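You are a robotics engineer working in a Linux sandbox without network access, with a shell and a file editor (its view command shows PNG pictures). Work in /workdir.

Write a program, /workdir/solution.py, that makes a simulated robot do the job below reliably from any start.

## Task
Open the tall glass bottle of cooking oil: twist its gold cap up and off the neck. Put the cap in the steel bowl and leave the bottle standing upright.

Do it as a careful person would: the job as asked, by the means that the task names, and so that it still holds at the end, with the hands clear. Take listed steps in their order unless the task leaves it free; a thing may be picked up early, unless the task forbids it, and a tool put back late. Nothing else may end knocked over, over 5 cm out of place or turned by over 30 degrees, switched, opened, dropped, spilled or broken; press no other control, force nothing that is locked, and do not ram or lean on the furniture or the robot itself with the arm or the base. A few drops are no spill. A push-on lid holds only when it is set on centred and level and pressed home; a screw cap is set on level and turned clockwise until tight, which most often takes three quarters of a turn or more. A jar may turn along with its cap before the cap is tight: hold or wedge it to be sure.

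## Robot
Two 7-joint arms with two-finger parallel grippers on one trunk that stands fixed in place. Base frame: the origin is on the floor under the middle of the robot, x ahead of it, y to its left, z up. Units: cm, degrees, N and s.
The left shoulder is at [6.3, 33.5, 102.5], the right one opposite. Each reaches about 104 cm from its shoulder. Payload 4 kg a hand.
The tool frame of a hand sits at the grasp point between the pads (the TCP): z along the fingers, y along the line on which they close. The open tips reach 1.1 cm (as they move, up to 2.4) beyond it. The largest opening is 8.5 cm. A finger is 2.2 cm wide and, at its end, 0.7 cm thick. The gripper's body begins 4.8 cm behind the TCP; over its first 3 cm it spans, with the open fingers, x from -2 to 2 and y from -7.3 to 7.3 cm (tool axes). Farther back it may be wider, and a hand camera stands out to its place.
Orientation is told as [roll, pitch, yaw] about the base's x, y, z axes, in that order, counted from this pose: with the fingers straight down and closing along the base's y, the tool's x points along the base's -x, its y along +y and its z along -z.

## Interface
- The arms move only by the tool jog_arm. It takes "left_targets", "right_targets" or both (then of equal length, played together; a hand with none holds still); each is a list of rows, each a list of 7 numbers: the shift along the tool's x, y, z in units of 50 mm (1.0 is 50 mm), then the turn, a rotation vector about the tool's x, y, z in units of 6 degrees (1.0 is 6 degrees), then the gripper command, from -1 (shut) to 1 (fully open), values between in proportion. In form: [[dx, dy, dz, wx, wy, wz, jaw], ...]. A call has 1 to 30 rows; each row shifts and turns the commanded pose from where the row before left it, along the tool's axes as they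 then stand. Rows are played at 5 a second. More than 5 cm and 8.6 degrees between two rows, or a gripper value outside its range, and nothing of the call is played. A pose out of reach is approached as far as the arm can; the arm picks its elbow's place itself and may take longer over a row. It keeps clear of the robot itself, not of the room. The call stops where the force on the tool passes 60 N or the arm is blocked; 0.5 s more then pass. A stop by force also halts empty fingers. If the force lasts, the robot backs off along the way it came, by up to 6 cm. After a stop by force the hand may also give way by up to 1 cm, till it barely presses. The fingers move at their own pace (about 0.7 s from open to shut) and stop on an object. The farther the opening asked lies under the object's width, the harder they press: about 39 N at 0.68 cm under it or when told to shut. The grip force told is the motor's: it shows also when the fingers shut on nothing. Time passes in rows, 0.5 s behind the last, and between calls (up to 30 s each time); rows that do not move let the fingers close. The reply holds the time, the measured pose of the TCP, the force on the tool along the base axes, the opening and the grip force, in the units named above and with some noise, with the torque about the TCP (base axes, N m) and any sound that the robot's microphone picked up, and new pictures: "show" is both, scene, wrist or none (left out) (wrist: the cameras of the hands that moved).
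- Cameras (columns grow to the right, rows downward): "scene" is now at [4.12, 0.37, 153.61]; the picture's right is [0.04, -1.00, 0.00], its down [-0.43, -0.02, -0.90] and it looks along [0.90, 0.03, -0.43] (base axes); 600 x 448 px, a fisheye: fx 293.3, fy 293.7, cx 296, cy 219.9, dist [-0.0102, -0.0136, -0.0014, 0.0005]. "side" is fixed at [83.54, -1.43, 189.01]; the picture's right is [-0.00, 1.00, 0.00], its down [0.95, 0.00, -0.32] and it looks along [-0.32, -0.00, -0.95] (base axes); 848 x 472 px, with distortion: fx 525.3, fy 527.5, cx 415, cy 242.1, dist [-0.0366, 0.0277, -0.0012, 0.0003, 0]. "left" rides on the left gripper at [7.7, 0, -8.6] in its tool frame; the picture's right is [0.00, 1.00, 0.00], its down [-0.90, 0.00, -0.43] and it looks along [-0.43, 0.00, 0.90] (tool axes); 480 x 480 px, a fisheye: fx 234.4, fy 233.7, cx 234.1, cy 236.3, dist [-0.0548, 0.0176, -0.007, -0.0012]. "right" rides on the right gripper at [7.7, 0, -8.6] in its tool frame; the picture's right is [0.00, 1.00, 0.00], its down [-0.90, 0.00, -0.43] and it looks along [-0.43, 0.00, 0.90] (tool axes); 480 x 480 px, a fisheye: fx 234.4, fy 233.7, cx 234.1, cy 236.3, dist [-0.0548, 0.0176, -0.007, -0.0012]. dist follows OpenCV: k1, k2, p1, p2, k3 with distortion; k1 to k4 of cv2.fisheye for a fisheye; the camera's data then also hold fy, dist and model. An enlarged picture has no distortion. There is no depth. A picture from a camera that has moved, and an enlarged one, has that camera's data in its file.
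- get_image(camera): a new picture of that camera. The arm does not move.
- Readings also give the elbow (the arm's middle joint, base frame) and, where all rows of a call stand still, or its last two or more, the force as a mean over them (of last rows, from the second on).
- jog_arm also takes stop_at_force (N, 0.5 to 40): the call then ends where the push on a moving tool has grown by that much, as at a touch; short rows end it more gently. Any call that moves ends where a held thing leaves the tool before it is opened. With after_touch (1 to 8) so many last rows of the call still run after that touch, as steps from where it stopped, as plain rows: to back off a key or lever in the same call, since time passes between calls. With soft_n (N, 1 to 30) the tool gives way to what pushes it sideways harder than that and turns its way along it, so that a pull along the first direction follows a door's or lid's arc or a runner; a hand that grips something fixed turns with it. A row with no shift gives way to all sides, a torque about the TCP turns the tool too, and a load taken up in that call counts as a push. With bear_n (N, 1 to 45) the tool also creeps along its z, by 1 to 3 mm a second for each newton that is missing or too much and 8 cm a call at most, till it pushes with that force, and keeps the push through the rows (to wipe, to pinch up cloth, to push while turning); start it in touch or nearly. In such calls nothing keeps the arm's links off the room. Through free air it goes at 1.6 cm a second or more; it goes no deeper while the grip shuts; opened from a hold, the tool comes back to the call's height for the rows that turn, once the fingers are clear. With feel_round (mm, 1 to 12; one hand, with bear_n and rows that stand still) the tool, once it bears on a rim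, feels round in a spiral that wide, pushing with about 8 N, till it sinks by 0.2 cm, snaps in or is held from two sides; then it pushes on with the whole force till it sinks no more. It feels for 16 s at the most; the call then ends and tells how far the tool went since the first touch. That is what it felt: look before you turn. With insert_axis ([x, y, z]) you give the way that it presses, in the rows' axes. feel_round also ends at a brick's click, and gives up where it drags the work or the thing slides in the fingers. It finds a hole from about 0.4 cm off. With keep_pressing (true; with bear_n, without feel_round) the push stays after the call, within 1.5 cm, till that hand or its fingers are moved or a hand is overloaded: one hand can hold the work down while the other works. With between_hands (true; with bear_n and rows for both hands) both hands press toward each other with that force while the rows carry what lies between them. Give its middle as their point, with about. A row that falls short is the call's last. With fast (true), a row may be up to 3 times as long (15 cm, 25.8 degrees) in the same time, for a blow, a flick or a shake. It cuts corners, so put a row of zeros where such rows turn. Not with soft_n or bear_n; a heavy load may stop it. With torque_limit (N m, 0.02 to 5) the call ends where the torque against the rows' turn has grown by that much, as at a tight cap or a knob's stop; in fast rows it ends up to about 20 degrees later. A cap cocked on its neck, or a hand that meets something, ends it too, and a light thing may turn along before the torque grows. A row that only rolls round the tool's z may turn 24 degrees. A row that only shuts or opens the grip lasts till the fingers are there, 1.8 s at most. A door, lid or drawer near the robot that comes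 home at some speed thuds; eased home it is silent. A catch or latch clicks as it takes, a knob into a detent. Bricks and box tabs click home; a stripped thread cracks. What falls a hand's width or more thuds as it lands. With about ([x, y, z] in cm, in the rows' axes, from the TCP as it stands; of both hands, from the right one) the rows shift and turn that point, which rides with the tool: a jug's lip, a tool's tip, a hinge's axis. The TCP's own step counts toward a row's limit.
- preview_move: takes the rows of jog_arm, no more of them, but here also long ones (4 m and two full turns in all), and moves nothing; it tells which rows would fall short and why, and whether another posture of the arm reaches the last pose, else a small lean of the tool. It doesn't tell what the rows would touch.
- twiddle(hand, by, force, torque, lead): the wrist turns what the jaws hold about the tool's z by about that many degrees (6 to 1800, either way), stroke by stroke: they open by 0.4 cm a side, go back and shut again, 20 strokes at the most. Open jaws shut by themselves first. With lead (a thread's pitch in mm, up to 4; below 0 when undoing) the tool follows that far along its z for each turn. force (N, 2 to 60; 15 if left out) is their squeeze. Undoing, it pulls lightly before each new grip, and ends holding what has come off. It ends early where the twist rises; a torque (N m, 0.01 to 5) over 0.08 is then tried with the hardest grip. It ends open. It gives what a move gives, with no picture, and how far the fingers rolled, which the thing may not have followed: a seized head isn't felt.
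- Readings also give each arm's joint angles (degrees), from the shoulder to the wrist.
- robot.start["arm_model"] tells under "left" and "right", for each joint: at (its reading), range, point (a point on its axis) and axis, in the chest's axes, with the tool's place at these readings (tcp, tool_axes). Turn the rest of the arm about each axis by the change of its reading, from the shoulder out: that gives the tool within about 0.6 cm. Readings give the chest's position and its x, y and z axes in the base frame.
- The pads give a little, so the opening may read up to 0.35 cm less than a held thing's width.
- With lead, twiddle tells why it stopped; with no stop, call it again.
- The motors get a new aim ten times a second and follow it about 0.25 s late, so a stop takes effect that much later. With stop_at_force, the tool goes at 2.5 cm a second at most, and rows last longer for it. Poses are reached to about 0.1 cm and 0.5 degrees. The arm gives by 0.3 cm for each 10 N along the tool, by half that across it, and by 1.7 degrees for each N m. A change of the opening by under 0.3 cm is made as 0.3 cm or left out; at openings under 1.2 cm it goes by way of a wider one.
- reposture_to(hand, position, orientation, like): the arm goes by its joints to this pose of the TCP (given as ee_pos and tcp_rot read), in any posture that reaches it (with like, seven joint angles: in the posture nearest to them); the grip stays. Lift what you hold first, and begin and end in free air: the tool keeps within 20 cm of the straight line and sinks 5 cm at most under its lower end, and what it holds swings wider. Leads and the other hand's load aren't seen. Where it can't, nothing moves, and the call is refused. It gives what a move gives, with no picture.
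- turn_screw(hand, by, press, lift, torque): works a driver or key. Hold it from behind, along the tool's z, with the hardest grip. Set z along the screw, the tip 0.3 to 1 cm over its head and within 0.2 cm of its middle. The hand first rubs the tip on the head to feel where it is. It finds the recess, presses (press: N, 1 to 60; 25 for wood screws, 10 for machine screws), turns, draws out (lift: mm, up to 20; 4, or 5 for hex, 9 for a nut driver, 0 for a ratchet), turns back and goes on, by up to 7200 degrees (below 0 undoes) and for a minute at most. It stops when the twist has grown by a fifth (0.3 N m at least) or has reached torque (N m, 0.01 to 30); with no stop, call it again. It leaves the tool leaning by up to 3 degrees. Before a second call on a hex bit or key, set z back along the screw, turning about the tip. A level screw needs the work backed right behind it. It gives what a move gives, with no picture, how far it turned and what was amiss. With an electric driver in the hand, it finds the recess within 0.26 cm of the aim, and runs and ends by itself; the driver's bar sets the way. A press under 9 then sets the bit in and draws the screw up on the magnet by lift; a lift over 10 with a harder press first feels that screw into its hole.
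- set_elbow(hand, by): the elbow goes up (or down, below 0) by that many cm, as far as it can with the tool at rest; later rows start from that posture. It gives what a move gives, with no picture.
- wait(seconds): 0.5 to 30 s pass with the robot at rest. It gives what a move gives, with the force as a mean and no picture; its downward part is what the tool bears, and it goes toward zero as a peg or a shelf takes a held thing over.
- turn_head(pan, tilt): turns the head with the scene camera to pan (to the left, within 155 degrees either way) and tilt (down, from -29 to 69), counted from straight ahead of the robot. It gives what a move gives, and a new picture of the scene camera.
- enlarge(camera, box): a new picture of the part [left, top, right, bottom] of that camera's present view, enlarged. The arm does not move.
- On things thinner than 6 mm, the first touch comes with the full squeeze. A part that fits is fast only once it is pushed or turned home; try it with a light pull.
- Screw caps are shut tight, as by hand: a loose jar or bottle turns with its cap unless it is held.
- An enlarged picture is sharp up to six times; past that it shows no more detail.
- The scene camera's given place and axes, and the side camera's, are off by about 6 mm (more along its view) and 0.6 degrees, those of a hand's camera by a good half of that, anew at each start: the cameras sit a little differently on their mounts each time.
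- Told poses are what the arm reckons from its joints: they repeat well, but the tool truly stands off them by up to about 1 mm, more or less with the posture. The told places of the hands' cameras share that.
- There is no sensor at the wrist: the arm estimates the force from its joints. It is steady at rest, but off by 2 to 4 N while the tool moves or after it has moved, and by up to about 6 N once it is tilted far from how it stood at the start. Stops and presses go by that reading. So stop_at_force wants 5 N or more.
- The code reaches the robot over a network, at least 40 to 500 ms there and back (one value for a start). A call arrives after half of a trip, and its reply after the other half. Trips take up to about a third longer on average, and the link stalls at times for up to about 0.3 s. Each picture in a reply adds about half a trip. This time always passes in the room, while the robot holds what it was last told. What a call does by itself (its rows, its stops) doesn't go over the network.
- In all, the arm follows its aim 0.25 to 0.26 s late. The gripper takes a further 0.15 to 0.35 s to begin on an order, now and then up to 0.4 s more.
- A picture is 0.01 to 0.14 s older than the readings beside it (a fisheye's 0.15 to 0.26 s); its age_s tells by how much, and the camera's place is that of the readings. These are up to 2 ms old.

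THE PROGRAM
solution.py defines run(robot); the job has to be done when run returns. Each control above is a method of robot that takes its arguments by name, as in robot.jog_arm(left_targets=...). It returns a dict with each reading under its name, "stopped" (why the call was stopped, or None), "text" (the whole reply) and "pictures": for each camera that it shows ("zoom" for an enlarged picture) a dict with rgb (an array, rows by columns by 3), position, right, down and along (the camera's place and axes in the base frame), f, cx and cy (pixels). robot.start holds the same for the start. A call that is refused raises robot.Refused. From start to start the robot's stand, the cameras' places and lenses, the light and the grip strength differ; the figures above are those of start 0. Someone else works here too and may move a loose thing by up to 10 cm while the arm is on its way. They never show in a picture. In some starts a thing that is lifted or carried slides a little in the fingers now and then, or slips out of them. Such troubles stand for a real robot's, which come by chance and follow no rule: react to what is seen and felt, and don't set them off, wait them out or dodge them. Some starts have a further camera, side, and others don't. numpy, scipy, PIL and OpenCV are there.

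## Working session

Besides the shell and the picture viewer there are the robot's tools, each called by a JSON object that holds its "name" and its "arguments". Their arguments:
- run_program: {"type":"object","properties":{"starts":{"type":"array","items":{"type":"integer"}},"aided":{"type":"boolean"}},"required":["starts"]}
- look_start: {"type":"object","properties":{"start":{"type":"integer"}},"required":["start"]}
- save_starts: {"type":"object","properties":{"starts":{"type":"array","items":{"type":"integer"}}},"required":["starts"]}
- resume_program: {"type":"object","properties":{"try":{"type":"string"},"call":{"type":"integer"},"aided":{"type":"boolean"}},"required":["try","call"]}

Start 0 reads:
t: 0.0
left_ee_pos: [34.64, 14.72, 124.9]
left_tcp_rot: [0.0, 0.0, 0.0]
left_contact_force: [0.0, 0.0, 0.0]
left_moment: [0.0, 0.0, 0.0]
left_width: 8.53
left_grip_force: 0.0
left_joint angles: [31.3, 6.5, -1.2, 62.0, 0.1, 111.6, 147.5]
left_elbow: [10.28, 30.99, 144.3]
right_ee_pos: [34.23, -15.56, 124.86]
right_tcp_rot: [0.0, 0.1, 0.0]
right_contact_force: [0.0, 0.0, 0.0]
right_moment: [0.0, 0.0, 0.0]
right_width: 8.53
right_grip_force: 0.0
right_joint angles: [28.8, 5.5, -3.2, 63.2, 0.3, 111.4, 148.2]
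right_elbow: [9.71, -31.59, 144.39]
chest position: [0.0, 0.0, 102.49]
chest axes: [[1.0, -0.0004, 0.0], [0.0004, 1.0, 0.0], [0.0, 0.0, 1.0]]
head pan, tilt: [2.2, 25.4]
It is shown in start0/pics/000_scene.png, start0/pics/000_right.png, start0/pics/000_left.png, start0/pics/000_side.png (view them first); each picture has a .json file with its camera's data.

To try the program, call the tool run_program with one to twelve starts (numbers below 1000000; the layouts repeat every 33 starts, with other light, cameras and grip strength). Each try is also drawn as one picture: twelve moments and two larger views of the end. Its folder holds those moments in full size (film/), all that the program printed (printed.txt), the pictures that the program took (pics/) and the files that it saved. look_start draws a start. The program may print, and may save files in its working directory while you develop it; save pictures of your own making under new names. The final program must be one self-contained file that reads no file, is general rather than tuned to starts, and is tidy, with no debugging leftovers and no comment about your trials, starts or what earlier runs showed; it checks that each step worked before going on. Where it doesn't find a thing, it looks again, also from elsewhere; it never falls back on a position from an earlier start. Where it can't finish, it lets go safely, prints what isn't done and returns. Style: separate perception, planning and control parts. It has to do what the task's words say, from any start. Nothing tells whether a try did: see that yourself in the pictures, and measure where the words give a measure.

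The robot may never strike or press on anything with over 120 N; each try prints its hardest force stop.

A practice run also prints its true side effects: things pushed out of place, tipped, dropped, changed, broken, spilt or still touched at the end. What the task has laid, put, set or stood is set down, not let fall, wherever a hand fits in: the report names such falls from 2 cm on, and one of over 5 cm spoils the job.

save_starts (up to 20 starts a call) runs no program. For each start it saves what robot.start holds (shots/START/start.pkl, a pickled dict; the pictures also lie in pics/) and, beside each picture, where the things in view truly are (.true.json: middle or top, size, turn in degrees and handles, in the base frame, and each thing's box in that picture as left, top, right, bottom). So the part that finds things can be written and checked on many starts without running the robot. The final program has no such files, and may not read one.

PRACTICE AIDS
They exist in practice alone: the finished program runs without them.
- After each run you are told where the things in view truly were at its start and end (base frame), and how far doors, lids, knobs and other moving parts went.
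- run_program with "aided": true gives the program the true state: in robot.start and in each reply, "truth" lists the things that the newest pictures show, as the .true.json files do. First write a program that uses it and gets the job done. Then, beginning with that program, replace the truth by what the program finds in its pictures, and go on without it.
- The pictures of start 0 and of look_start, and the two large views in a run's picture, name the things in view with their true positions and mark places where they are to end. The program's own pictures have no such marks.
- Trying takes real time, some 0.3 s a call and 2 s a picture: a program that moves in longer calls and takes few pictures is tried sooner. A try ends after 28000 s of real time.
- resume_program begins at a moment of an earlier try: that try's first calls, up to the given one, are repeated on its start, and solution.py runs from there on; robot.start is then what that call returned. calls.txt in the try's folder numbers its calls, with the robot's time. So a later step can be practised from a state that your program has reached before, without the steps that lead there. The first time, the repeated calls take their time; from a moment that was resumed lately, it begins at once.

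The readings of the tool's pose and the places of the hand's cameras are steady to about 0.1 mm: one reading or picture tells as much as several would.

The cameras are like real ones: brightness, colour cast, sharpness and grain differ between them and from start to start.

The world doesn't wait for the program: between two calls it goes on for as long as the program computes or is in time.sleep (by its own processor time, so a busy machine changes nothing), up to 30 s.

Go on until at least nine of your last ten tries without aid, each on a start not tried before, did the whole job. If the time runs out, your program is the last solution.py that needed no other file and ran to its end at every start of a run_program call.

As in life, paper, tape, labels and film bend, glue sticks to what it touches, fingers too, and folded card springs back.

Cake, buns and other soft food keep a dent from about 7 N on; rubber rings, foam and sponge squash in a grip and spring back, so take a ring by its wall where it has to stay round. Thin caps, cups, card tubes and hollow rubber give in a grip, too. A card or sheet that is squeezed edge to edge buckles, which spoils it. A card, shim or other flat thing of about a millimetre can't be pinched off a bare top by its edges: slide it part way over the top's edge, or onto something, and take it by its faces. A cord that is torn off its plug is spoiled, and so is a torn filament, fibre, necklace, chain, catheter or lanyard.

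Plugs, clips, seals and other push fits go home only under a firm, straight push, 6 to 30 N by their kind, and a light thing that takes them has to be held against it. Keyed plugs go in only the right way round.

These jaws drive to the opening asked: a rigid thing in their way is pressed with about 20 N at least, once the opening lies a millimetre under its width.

```bash
cd /workdir && ls -laR . | head -50 && for f in start0/pics/*.json; do echo $f; cat $f; echo; done; nproc; python3 -V; pip list 2>/dev/null
```

```text
.:
total 16
drwxr-xr-x  4 agent agent 4096 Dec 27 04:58 .
drwxr-xr-x 22 root  root  4096 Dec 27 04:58 ..
drwxr-xr-x  2 agent agent 4096 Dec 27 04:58 pics
drwxr-xr-x  3 agent agent 4096 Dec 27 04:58 start0

./pics:
total 8
drwxr-xr-x 2 agent agent 4096 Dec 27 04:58 .
drwxr-xr-x 4 agent agent 4096 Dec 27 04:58 ..

./start0:
total 12
drwxr-xr-x 3 agent agent 4096 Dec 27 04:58 .
drwxr-xr-x 4 agent agent 4096 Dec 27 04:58 ..
drwxr-xr-x 2 agent agent 4096 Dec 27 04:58 pics

./start0/pics:
total 1496
drwxr-xr-x 2 agent agent   4096 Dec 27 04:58 .
drwxr-xr-x 3 agent agent   4096 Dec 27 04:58 ..
-rw-r--r-- 1 agent agent    267 Jan  1  1970 000_left.json
-rw-r--r-- 1 agent agent 321268 Jan  1  1970 000_left.png
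-rw-r--r-- 1 agent agent    272 Jan  1  1970 000_right.json
-rw-r--r-- 1 agent agent 274468 Jan  1  1970 000_right.png
-rw-r--r-- 1 agent agent    271 Jan  1  1970 000_scene.json
-rw-r--r-- 1 agent agent 420288 Jan  1  1970 000_scene.png
-rw-r--r-- 1 agent agent    272 Jan  1  1970 000_side.json
-rw-r--r-- 1 agent agent 481862 Jan  1  1970 000_side.png
start0/pics/000_left.json
{"position": [26.8, 14.68, 133.46], "right": [-0.0001, 1.0, -0.0001], "down": [0.9023, 0.0002, 0.4311], "along": [0.4311, 0.0, -0.9023], "f": 234.4, "cx": 234.1, "cy": 236.3, "fy": 233.7, "dist": [-0.0548, 0.0176, -0.007, -0.0012], "model": "fisheye", "age_s": 0.233}
start0/pics/000_right.json
{"position": [26.61, -15.62, 133.46], "right": [0.0006, 1.0, 0.0001], "down": [0.9029, -0.0006, 0.4299], "along": [0.4299, -0.0002, -0.9029], "f": 234.4, "cx": 234.1, "cy": 236.3, "fy": 233.7, "dist": [-0.0548, 0.0176, -0.007, -0.0012], "model": "fisheye", "age_s": 0.248}
start0/pics/000_scene.json
{"position": [4.12, 0.37, 153.61], "right": [0.0379, -0.9993, 0.0], "down": [-0.4294, -0.0163, -0.903], "along": [0.9023, 0.0342, -0.4297], "f": 293.3, "cx": 296.0, "cy": 219.9, "fy": 293.7, "dist": [-0.0102, -0.0136, -0.0014, 0.0005], "model": "fisheye", "age_s": 0.248}
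start0/pics/000_side.json
{"position": [83.54, -1.43, 189.01], "right": [-0.0027, 1.0, 0.0], "down": [0.9474, 0.0025, -0.3199], "along": [-0.3199, -0.0009, -0.9474], "f": 525.3, "cx": 415.0, "cy": 242.1, "fy": 527.5, "dist": [-0.0366, 0.0277, -0.0012, 0.0003, 0], "model": "radial", "age_s": 0.056}
2
Python 3.13.15
```

View /workdir/start0/pics/000_scene.png

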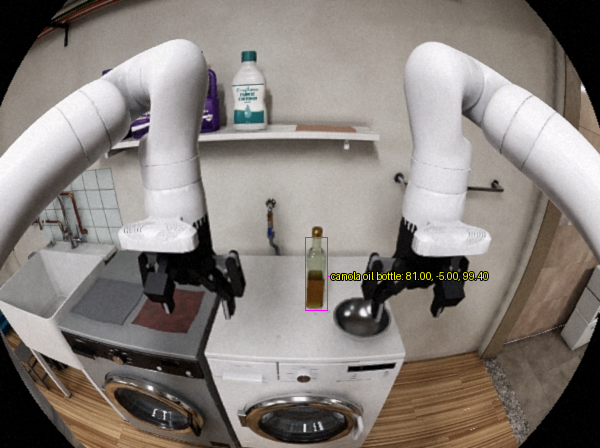

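View /workdir/start0/pics/000_right.png

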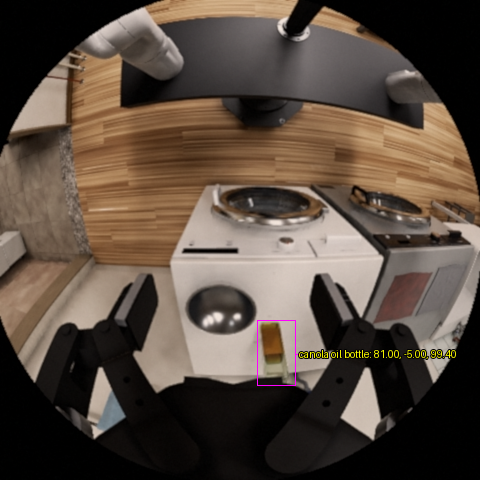

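View /workdir/start0/pics/000_left.png

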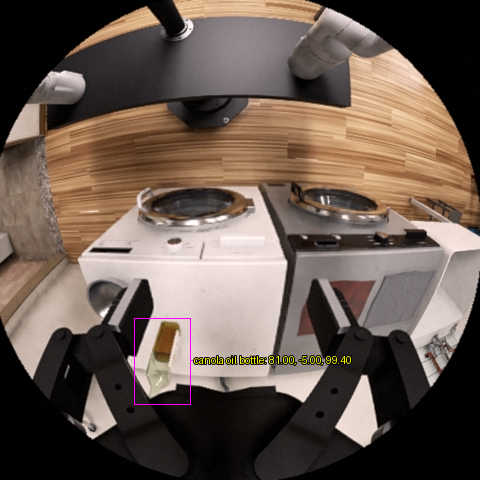

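View /workdir/start0/pics/000_side.png

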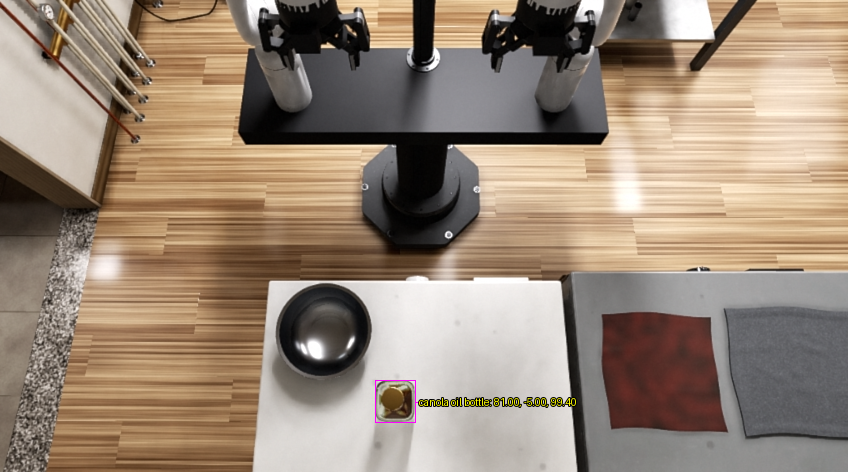

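{"name": "save_starts", "arguments": {"starts": [0,1,2,3,4,5,6,7,8,9,10,11,12,13,14,15,16,17,18,19]}}

```text
shots/0: start.pkl, pics/000_scene.true.json, pics/000_right.true.json, pics/000_left.true.json, pics/000_side.true.json
shots/1: start.pkl, pics/000_scene.true.json, pics/000_right.true.json, pics/000_left.true.json, pics/000_side.true.json
shots/2: start.pkl, pics/000_scene.true.json, pics/000_right.true.json, pics/000_left.true.json, pics/000_side.true.json
shots/3: start.pkl, pics/000_scene.true.json, pics/000_right.true.json, pics/000_left.true.json, pics/000_side.true.json
shots/4: start.pkl, pics/000_scene.true.json, pics/000_right.true.json, pics/000_left.true.json, pics/000_side.true.json
shots/5: start.pkl, pics/000_scene.true.json, pics/000_right.true.json, pics/000_left.true.json, pics/000_side.true.json
shots/6: start.pkl, pics/000_scene.true.json, pics/000_right.true.json, pics/000_left.true.json, pics/000_side.true.json
shots/7: start.pkl, pics/000_scene.true.json, pics/000_right.true.json, pics/000_left.true.json, pics/000_side.true.json
shots/8: start.pkl, pics/000_scene.true.json, pics/000_right.true.json, pics/000_left.true.json, pics/000_side.true.json
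shots/9: start.pkl, pics/000_scene.true.json, pics/000_right.true.json, pics/000_left.true.json, pics/000_side.true.json
shots/10: start.pkl, pics/000_scene.true.json, pics/000_right.true.json, pics/000_left.true.json, pics/000_side.true.json
shots/11: start.pkl, pics/000_scene.true.json, pics/000_right.true.json, pics/000_left.true.json, pics/000_side.true.json
shots/12: start.pkl, pics/000_scene.true.json, pics/000_right.true.json, pics/000_left.true.json, pics/000_side.true.json
shots/13: start.pkl, pics/000_scene.true.json, pics/000_right.true.json, pics/000_left.true.json, pics/000_side.true.json
shots/14: start.pkl, pics/000_scene.true.json, pics/000_right.true.json, pics/000_left.true.json, pics/000_side.true.json
shots/15: start.pkl, pics/000_scene.true.json, pics/000_right.true.json, pics/000_left.true.json, pics/000_side.true.json
shots/16: start.pkl, pics/000_scene.true.json, pics/000_right.true.json, pics/000_left.true.json, pics/000_side.true.json
shots/17: start.pkl, pics/000_scene.true.json, pics/000_right.true.json, pics/000_left.true.json, pics/000_side.true.json
shots/18: start.pkl, pics/000_scene.true.json, pics/000_right.true.json, pics/000_left.true.json, pics/000_side.true.json
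shots/19: start.pkl, pics/000_scene.true.json, pics/000_right.true.json, pics/000_left.true.json, pics/000_side.true.json
```

```bash
cd /workdir && ls shots/1 shots/1/pics && cat shots/0/pics/000_scene.true.json; echo; cat shots/0/pics/000_side.true.json; echo; python3 -c "
import pickle, numpy as np
s=pickle.load(open('shots/0/start.pkl','rb'))
for k,v in s.items():
    if k=='pictures':
        for c,p in v.items(): print(c,{a:(b if a!='rgb' else b.shape) for a,b in p.items()})
    else: print(k,repr(v))
"
python3 -c "
import numpy, scipy, cv2, PIL; print(numpy.__version__, scipy.__version__, cv2.__version__, PIL.__version__)"
```

```text
shots/1:
pics
start.pkl

shots/1/pics:
000_left.json
000_left.png
000_left.true.json
000_right.json
000_right.png
000_right.true.json
000_scene.json
000_scene.png
000_scene.true.json
000_side.json
000_side.png
000_side.true.json
{"time_s": 0.0, "things": [{"name": "canola oil bottle", "centre": [81.0, -5.0, 99.4], "size": [6.2, 6.2, 28.8], "yaw": 180.0, "tilt": 0, "foot_top_z": [85.0, 113.8], "box": [305, 237, 327, 310]}]}
{"time_s": 0.0, "things": [{"name": "canola oil bottle", "centre": [81.0, -5.0, 99.4], "size": [6.2, 6.2, 28.8], "yaw": 180.0, "tilt": 0, "foot_top_z": [85.0, 113.8], "box": [375, 380, 415, 422]}]}
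stopped None
text 't: 0.0\nleft_ee_pos: [34.64, 14.72, 124.9]\nleft_tcp_rot: [0.0, 0.0, 0.0]\nleft_contact_force: [0.0, 0.0, 0.0]\nleft_moment: [0.0, 0.0, 0.0]\nleft_width: 8.53\nleft_grip_force: 0.0\nleft_joint angles: [31.3, 6.5, -1.2, 62.0, 0.1, 111.6, 147.5]\nleft_elbow: [10.28, 30.99, 144.3]\nright_ee_pos: [34.23, -15.56, 124.86]\nright_tcp_rot: [0.0, 0.1, 0.0]\nright_contact_force: [0.0, 0.0, 0.0]\nright_moment: [0.0, 0.0, 0.0]\nright_width: 8.53\nright_grip_force: 0.0\nright_joint angles: [28.8, 5.5, -3.2, 63.2, 0.3, 111.4, 148.2]\nright_elbow: [9.71, -31.59, 144.39]\nchest position: [0.0, 0.0, 102.49]\nchest axes: [[1.0, -0.0004, 0.0], [0.0004, 1.0, 0.0], [0.0, 0.0, 1.0]]\nhead pan, tilt: [2.2, 25.4]'
t 0.0
left_ee_pos [34.64, 14.72, 124.9]
left_tcp_rot [0.0, 0.0, 0.0]
left_contact_force [0.0, 0.0, 0.0]
left_moment [0.0, 0.0, 0.0]
left_width 8.53
left_grip_force 0.0
left_joint angles [31.3, 6.5, -1.2, 62.0, 0.1, 111.6, 147.5]
left_elbow [10.28, 30.99, 144.3]
right_ee_pos [34.23, -15.56, 124.86]
right_tcp_rot [0.0, 0.1, 0.0]
right_contact_force [0.0, 0.0, 0.0]
right_moment [0.0, 0.0, 0.0]
right_width 8.53
right_grip_force 0.0
right_joint angles [28.8, 5.5, -3.2, 63.2, 0.3, 111.4, 148.2]
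right_elbow [9.71, -31.59, 144.39]
chest position [0.0, 0.0, 102.49]
chest axes [[1.0, -0.0004, 0.0], [0.0004, 1.0, 0.0], [0.0, 0.0, 1.0]]
head pan, tilt [2.2, 25.4]
scene {'position': array([  4.12,   0.37, 153.61]), 'right': array([ 0.0379, -0.9993,  0.    ]), 'down': array([-0.4294, -0.0163, -0.903 ]), 'along': array([ 0.9023,  0.0342, -0.4297]), 'f': 293.3, 'cx': 296.0, 'cy': 219.9, 'fy': 293.7, 'dist': array([-0.0102, -0.0136, -0.0014,  0.0005]), 'model': 'fisheye', 'age_s': 0.248, 'rgb': (448, 600, 3)}
right {'position': array([ 26.61, -15.62, 133.46]), 'right': array([6.e-04, 1.e+00, 1.e-04]), 'down': array([ 9.029e-01, -6.000e-04,  4.299e-01]), 'along': array([ 4.299e-01, -2.000e-04, -9.029e-01]), 'f': 234.4, 'cx': 234.1, 'cy': 236.3, 'fy': 233.7, 'dist': array([-0.0548,  0.0176, -0.007 , -0.0012]), 'model': 'fisheye', 'age_s': 0.248, 'rgb': (480, 480, 3)}
left {'position': array([ 26.8 ,  14.68, 133.46]), 'right': array([-1.e-04,  1.e+00, -1.e-04]), 'down': array([9.023e-01, 2.000e-04, 4.311e-01]), 'along': array([ 0.4311,  0.    , -0.9023]), 'f': 234.4, 'cx': 234.1, 'cy': 236.3, 'fy': 233.7, 'dist': array([-0.0548,  0.0176, -0.007 , -0.0012]), 'model': 'fisheye', 'age_s': 0.233, 'rgb': (480, 480, 3)}
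side {'position': array([ 83.54,  -1.43, 189.01]), 'right': array([-0.0027,  1.    ,  0.    ]), 'down': array([ 0.9474,  0.0025, -0.3199]), 'along': array([-3.199e-01, -9.000e-04, -9.474e-01]), 'f': 525.3, 'cx': 415.0, 'cy': 242.1, 'fy': 527.5, 'dist': array([-0.0366,  0.0277, -0.0012,  0.0003,  0.    ]), 'model': 'radial', 'age_s': 0.056, 'rgb': (472, 848, 3)}
arm_model {'left': {'at': [31.34, 6.46, -1.19, 61.96, 0.14, 111.57, 147.49], 'range': [[-175.0, 175.0], [-126.0, 126.0], [-175.0, 175.0], [2.0, 145.0], [-175.0, 175.0], [-117.0, 117.0], [-175.0, 175.0]], 'point': [[6.0, 33.0, -12.84], [6.28, 33.46, 0.0], [8.63, 32.77, 20.9], [10.31, 31.0, 41.81], [26.32, 20.06, 49.48], [34.62, 14.76, 53.37], [34.62, 14.74, 36.63]], 'axis': [[0.0, 0.0, -1.0], [0.5201, 0.8541, 0.0], [0.0961, -0.0585, 0.9937], [0.5375, 0.8432, -0.0023], [0.7846, -0.4991, 0.3678], [0.5368, 0.8437, -0.0001], [0.0002, -0.0002, -1.0]], 'slides': [False, False, False, False, False, False, False], 'tcp': [34.62, 14.74, 22.42], 'tool_axes': [[-1.0, -0.0008, -0.0002], [-0.0008, 1.0, -0.0002], [0.0002, -0.0002, -1.0]]}, 'right': {'at': [28.8, 5.48, -3.17, 63.19, 0.28, 111.39, 148.16], 'range': [[-175.0, 175.0], [-126.0, 126.0], [-175.0, 175.0], [2.0, 145.0], [-175.0, 175.0], [-117.0, 117.0], [-175.0, 175.0]], 'point': [[6.0, -33.0, -12.84], [6.26, -33.47, 0.0], [8.33, -33.06, 20.94], [9.75, -31.55, 41.89], [25.91, -20.77, 49.47], [34.28, -15.55, 53.33], [34.25, -15.53, 36.58]], 'axis': [[0.0, 0.0, 1.0], [-0.4818, 0.8763, 0.0], [-0.0837, -0.046, -0.9954], [-0.5293, 0.8484, 0.0053], [-0.7913, -0.4914, -0.3638], [-0.5278, 0.8494, 0.0007], [0.0013, -0.0001, 1.0]], 'slides': [False, False, False, False, False, False, False], 'tcp': [34.23, -15.53, 22.38], 'tool_axes': [[-1.0, -0.0003, 0.0013], [-0.0003, 1.0, 0.0001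], [-0.0013, 0.0001, -1.0]]}}
2.3.5 1.16.1 4.12.0 12.3.0
```

```bash
cd /workdir && python3 -c "
import json,glob,os
for i in range(20):
    print(i, sorted(os.path.basename(f) for f in glob.glob(f'shots/{i}/pics/*.png')))
    t=json.load(open(f'shots/{i}/pics/000_scene.true.json'))
    print('   ',json.dumps(t)[:900])
"
```

```text
0 ['000_left.png', '000_right.png', '000_scene.png', '000_side.png']
    {"time_s": 0.0, "things": [{"name": "canola oil bottle", "centre": [81.0, -5.0, 99.4], "size": [6.2, 6.2, 28.8], "yaw": 180.0, "tilt": 0, "foot_top_z": [85.0, 113.8], "box": [305, 237, 327, 310]}]}
1 ['000_left.png', '000_right.png', '000_scene.png', '000_side.png']
    {"time_s": 0.0, "things": [{"name": "canola oil bottle", "centre": [86.0, 0.0, 99.4], "size": [6.2, 6.2, 28.8], "yaw": 180.0, "tilt": 0, "foot_top_z": [85.0, 113.8], "box": [346, 82, 381, 157]}]}
2 ['000_left.png', '000_right.png', '000_scene.png', '000_side.png']
    {"time_s": 0.0, "things": [{"name": "canola oil bottle", "centre": [81.0, 0.0, 99.4], "size": [6.2, 6.2, 28.8], "yaw": 180.0, "tilt": 0, "foot_top_z": [85.0, 113.8], "box": [246, 89, 274, 163]}]}
3 ['000_left.png', '000_right.png', '000_scene.png', '000_side.png']
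    {"time_s": 0.0, "things": [{"name": "canola oil bottle", "centre": [81.0, -5.0, 99.4], "size": [6.2, 6.2, 28.8], "yaw": 180.0, "tilt": 0, "foot_top_z": [85.0, 113.8], "box": [249, 202, 273, 277]}]}
4 ['000_left.png', '000_right.png', '000_scene.png', '000_side.png']
    {"time_s": 0.0, "things": [{"name": "canola oil bottle", "centre": [86.0, 0.0, 99.4], "size": [6.2, 6.2, 28.8], "yaw": 180.0, "tilt": 0, "foot_top_z": [85.0, 113.8], "box": [186, 208, 215, 281]}]}
5 ['000_left.png', '000_right.png', '000_scene.png', '000_side.png']
    {"time_s": 0.0, "things": [{"name": "canola oil bottle", "centre": [81.0, 0.0, 99.4], "size": [6.2, 6.2, 28.8], "yaw": 180.0, "tilt": 0, "foot_top_z": [85.0, 113.8], "box": [315, 119, 340, 195]}]}
6 ['000_left.png', '000_right.png', '000_scene.png', '000_side.png']
    {"time_s": 0.0, "things": [{"name": "canola oil bottle", "centre": [81.0, -5.0, 99.4], "size": [6.2, 6.2, 28.8], "yaw": 180.0, "tilt": 0, "foot_top_z": [85.0, 113.8], "box": [269, 165, 291, 239]}]}
7 ['000_left.png', '000_right.png', '000_scene.png', '000_side.png']
    {"time_s": 0.0, "things": [{"name": "canola oil bottle", "centre": [86.0, 0.0, 99.4], "size": [6.2, 6.2, 28.8], "yaw": 180.0, "tilt": 0, "foot_top_z": [85.0, 113.8], "box": [305, 273, 325, 342]}]}
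8 ['000_left.png', '000_right.png', '000_scene.png', '000_side.png']
    {"time_s": 0.0, "things": [{"name": "canola oil bottle", "centre": [81.0, 0.0, 99.4], "size": [6.2, 6.2, 28.8], "yaw": 180.0, "tilt": 0, "foot_top_z": [85.0, 113.8], "box": [330, 305, 354, 377]}]}
9 ['000_left.png', '000_right.png', '000_scene.png', '000_side.png']
    {"time_s": 0.0, "things": [{"name": "canola oil bottle", "centre": [81.0, -5.0, 99.4], "size": [6.2, 6.2, 28.8], "yaw": 180.0, "tilt": 0, "foot_top_z": [85.0, 113.8], "box": [201, 225, 230, 299]}]}
10 ['000_left.png', '000_right.png', '000_scene.png', '000_side.png']
    {"time_s": 0.0, "things": [{"name": "canola oil bottle", "centre": [86.0, 0.0, 99.4], "size": [6.2, 6.2, 28.8], "yaw": 180.0, "tilt": 0, "foot_top_z": [85.0, 113.8], "box": [227, 280, 251, 350]}]}
11 ['000_left.png', '000_right.png', '000_scene.png', '000_side.png']
    {"time_s": 0.0, "things": [{"name": "canola oil bottle", "centre": [81.0, 0.0, 99.4], "size": [6.2, 6.2, 28.8], "yaw": 180.0, "tilt": 0, "foot_top_z": [85.0, 113.8], "box": [374, 283, 405, 356]}]}
12 ['000_left.png', '000_right.png', '000_scene.png', '000_side.png']
    {"time_s": 0.0, "things": [{"name": "canola oil bottle", "centre": [81.0, -5.0, 99.4], "size": [6.2, 6.2, 28.8], "yaw": 180.0, "tilt": 0, "foot_top_z": [85.0, 113.8], "box": [203, 225, 230, 299]}]}
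13 ['000_left.png', '000_right.png', '000_scene.png', '000_side.png']
    {"time_s": 0.0, "things": [{"name": "canola oil bottle", "centre": [86.0, 0.0, 99.4], "size": [6.2, 6.2, 28.8], "yaw": 180.0, "tilt": 0, "foot_top_z": [85.0, 113.8], "box": [276, 116, 296, 188]}]}
14 ['000_left.png', '000_right.png', '000_scene.png', '000_side.png']
    {"time_s": 0.0, "things": [{"name": "canola oil bottle", "centre": [81.0, 0.0, 99.4], "size": [6.2, 6.2, 28.8], "yaw": 180.0, "tilt": 0, "foot_top_z": [85.0, 113.8], "box": [245, 160, 270, 235]}]}
15 ['000_left.png', '000_right.png', '000_scene.png', '000_side.png']
    {"time_s": 0.0, "things": [{"name": "canola oil bottle", "centre": [81.0, -5.0, 99.4], "size": [6.2, 6.2, 28.8], "yaw": 180.0, "tilt": 0, "foot_top_z": [85.0, 113.8], "box": [377, 225, 408, 300]}]}
16 ['000_left.png', '000_right.png', '000_scene.png', '000_side.png']
    {"time_s": 0.0, "things": [{"name": "canola oil bottle", "centre": [86.0, 0.0, 99.4], "size": [6.2, 6.2, 28.8], "yaw": 180.0, "tilt": 0, "foot_top_z": [85.0, 113.8], "box": [312, 283, 333, 353]}]}
17 ['000_left.png', '000_right.png', '000_scene.png', '000_side.png']
    {"time_s": 0.0, "things": [{"name": "canola oil bottle", "centre": [81.0, 0.0, 99.4], "size": [6.2, 6.2, 28.8], "yaw": 180.0, "tilt": 0, "foot_top_z": [85.0, 113.8], "box": [291, 106, 312, 181]}]}
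18 ['000_left.png', '000_right.png', '000_scene.png', '000_side.png']
    {"time_s": 0.0, "things": [{"name": "canola oil bottle", "centre": [86.0, 0.0, 99.4], "size": [6.2, 6.2, 28.8], "yaw": 180.0, "tilt": 0, "foot_top_z": [85.0, 113.8], "box": [210, 93, 243, 168]}]}
19 ['000_left.png', '000_right.png', '000_scene.png', '000_side.png']
    {"time_s": 0.0, "things": [{"name": "canola oil bottle", "centre": [81.0, 0.0, 99.4], "size": [6.2, 6.2, 28.8], "yaw": 180.0, "tilt": 0, "foot_top_z": [85.0, 113.8], "box": [288, 260, 308, 331]}]}
```

```bash
cd /workdir && mkdir -p tools viz && cat > tools/sheet.py <<'E'
import sys, cv2, numpy as np
def sheet(files, out, cols=4, w=480, labels=None):
    ims=[]
    for i,f in enumerate(files):
        im=cv2.imread(f) if isinstance(f,str) else f
        if im is None: im=np.zeros((100,100,3),np.uint8)
        h=int(im.shape[0]*w/im.shape[1]); im=cv2.resize(im,(w,h),interpolation=cv2.INTER_AREA if w<im.shape[1] else cv2.INTER_CUBIC)
        cv2.putText(im,str(labels[i]) if labels else str(i),(5,18),0,0.55,(0,255,0),2); ims.append(im)
    H=max(i.shape[0] for i in ims)
    ims=[np.pad(i,((0,H-i.shape[0]),(0,0),(0,0))) for i in ims]
    while len(ims)%cols: ims.append(np.zeros_like(ims[0]))
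    cv2.imwrite(out,np.vstack([np.hstack(ims[i:i+cols]) for i in range(0,len(ims),cols)]))
if __name__=='__main__':
    out=sys.argv[1]; cols=int(sys.argv[2]); w=int(sys.argv[3]); f=sys.argv[4:]
    sheet(f,out,cols,w,['/'.join(x.split('/')[-3::2]) for x in f])
E
python3 tools/sheet.py viz/scene.png 4 480 $(for i in $(seq 0 19); do echo shots/$i/pics/000_scene.png; done); python3 tools/sheet.py viz/side.png 4 480 $(for i in $(seq 0 19); do echo shots/$i/pics/000_side.png; done)
```

```text
(no output)
```

View /workdir/viz/scene.png

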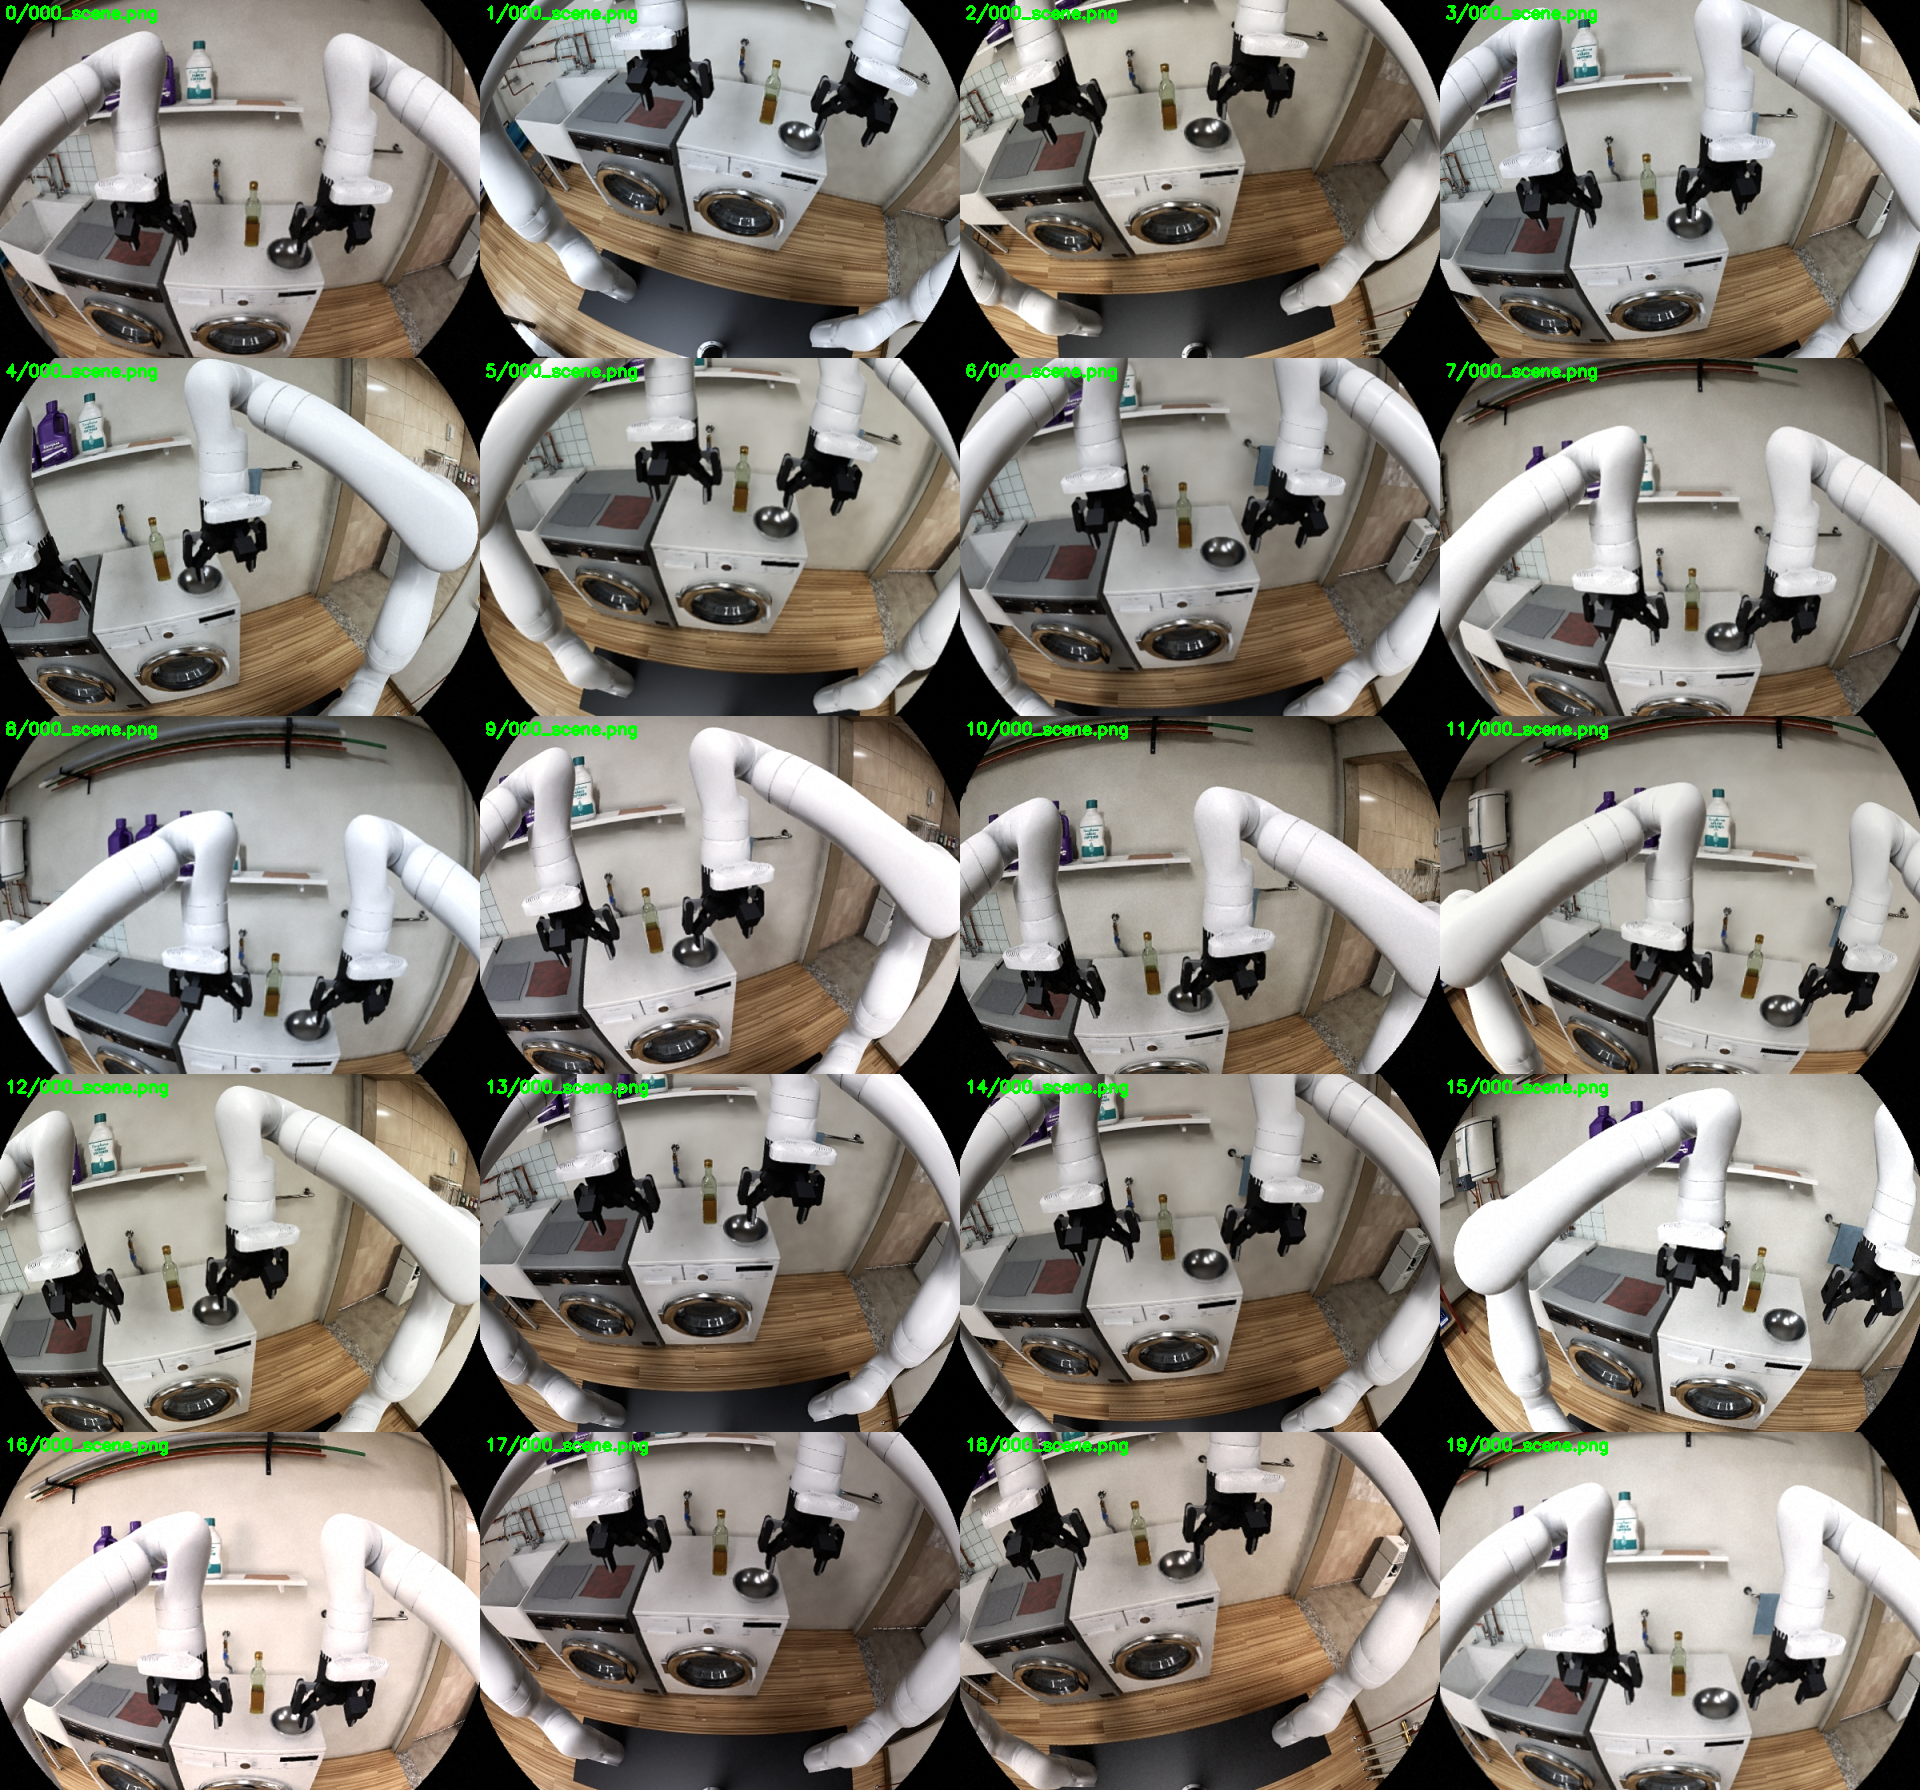

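View /workdir/viz/side.png

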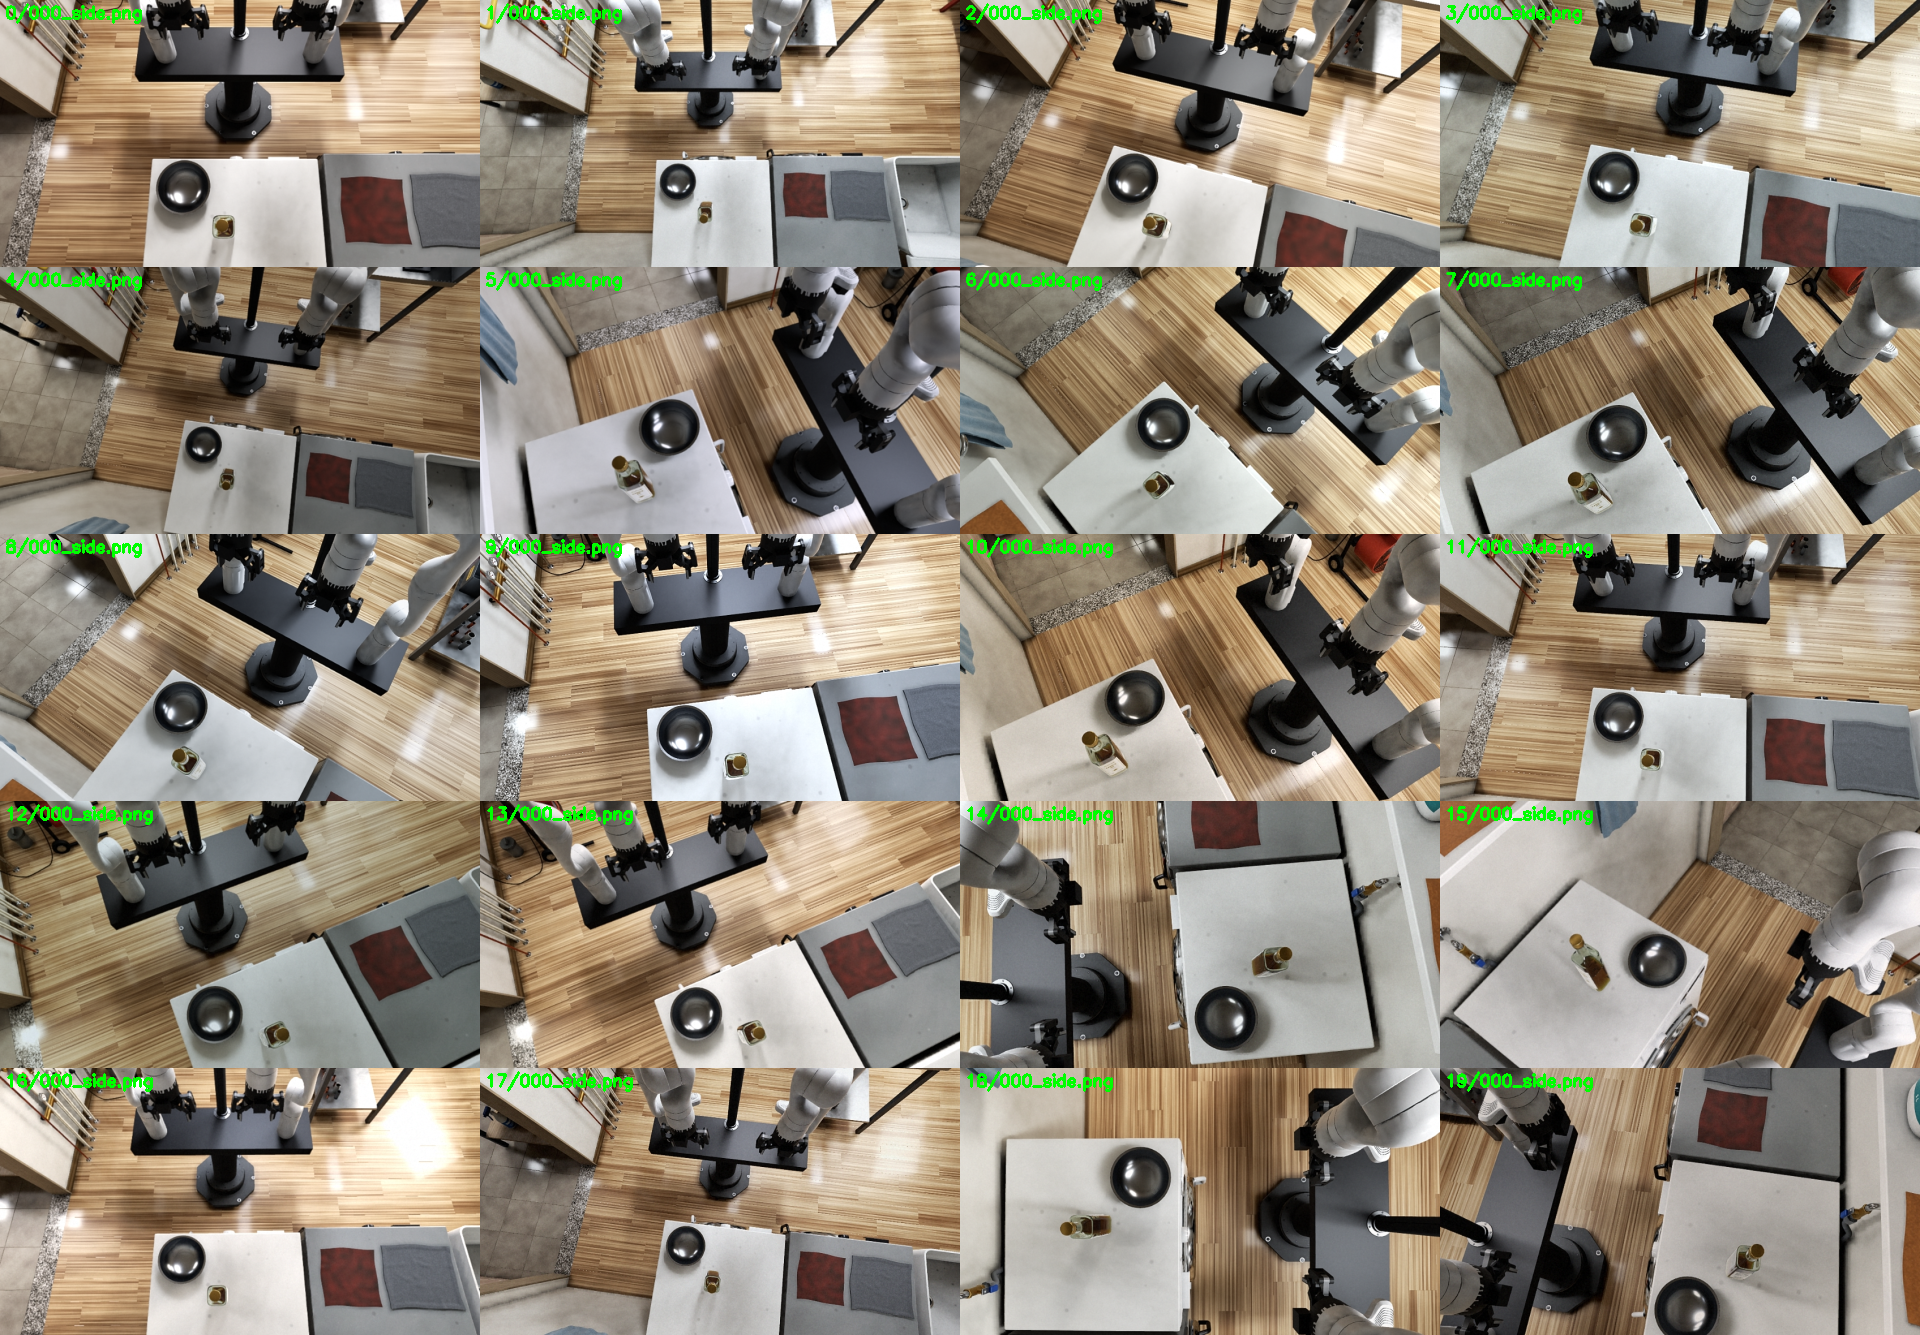

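{"name": "save_starts", "arguments": {"starts": [20,21,22,23,24,25,26,27,28,29,30,31,32,33,34,35,1000,5001,77777,123456]}}

```text
shots/20: start.pkl, pics/000_scene.true.json, pics/000_right.true.json, pics/000_left.true.json, pics/000_side.true.json
shots/21: start.pkl, pics/000_scene.true.json, pics/000_right.true.json, pics/000_left.true.json, pics/000_side.true.json
shots/22: start.pkl, pics/000_scene.true.json, pics/000_right.true.json, pics/000_left.true.json, pics/000_side.true.json
shots/23: start.pkl, pics/000_scene.true.json, pics/000_right.true.json, pics/000_left.true.json, pics/000_side.true.json
shots/24: start.pkl, pics/000_scene.true.json, pics/000_right.true.json, pics/000_left.true.json, pics/000_side.true.json
shots/25: start.pkl, pics/000_scene.true.json, pics/000_right.true.json, pics/000_left.true.json, pics/000_side.true.json
shots/26: start.pkl, pics/000_scene.true.json, pics/000_right.true.json, pics/000_left.true.json, pics/000_side.true.json
shots/27: start.pkl, pics/000_scene.true.json, pics/000_right.true.json, pics/000_left.true.json, pics/000_side.true.json
shots/28: start.pkl, pics/000_scene.true.json, pics/000_right.true.json, pics/000_left.true.json, pics/000_side.true.json
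shots/29: start.pkl, pics/000_scene.true.json, pics/000_right.true.json, pics/000_left.true.json, pics/000_side.true.json
shots/30: start.pkl, pics/000_scene.true.json, pics/000_right.true.json, pics/000_left.true.json, pics/000_side.true.json
shots/31: start.pkl, pics/000_scene.true.json, pics/000_right.true.json, pics/000_left.true.json, pics/000_side.true.json
shots/32: start.pkl, pics/000_scene.true.json, pics/000_right.true.json, pics/000_left.true.json, pics/000_side.true.json
shots/33: start.pkl, pics/000_scene.true.json, pics/000_right.true.json, pics/000_left.true.json, pics/000_side.true.json
shots/34: start.pkl, pics/000_scene.true.json, pics/000_right.true.json, pics/000_left.true.json, pics/000_side.true.json
shots/35: start.pkl, pics/000_scene.true.json, pics/000_right.true.json, pics/000_left.true.json, pics/000_side.true.json
shots/1000: start.pkl, pics/000_scene.true.json, pics/000_right.true.json, pics/000_left.true.json, pics/000_side.true.json
shots/5001: start.pkl, pics/000_scene.true.json, pics/000_right.true.json, pics/000_left.true.json, pics/000_side.true.json
shots/77777: start.pkl, pics/000_scene.true.json, pics/000_right.true.json, pics/000_left.true.json, pics/000_side.true.json
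shots/123456: start.pkl, pics/000_scene.true.json, pics/000_right.true.json, pics/000_left.true.json, pics/000_side.true.json
```

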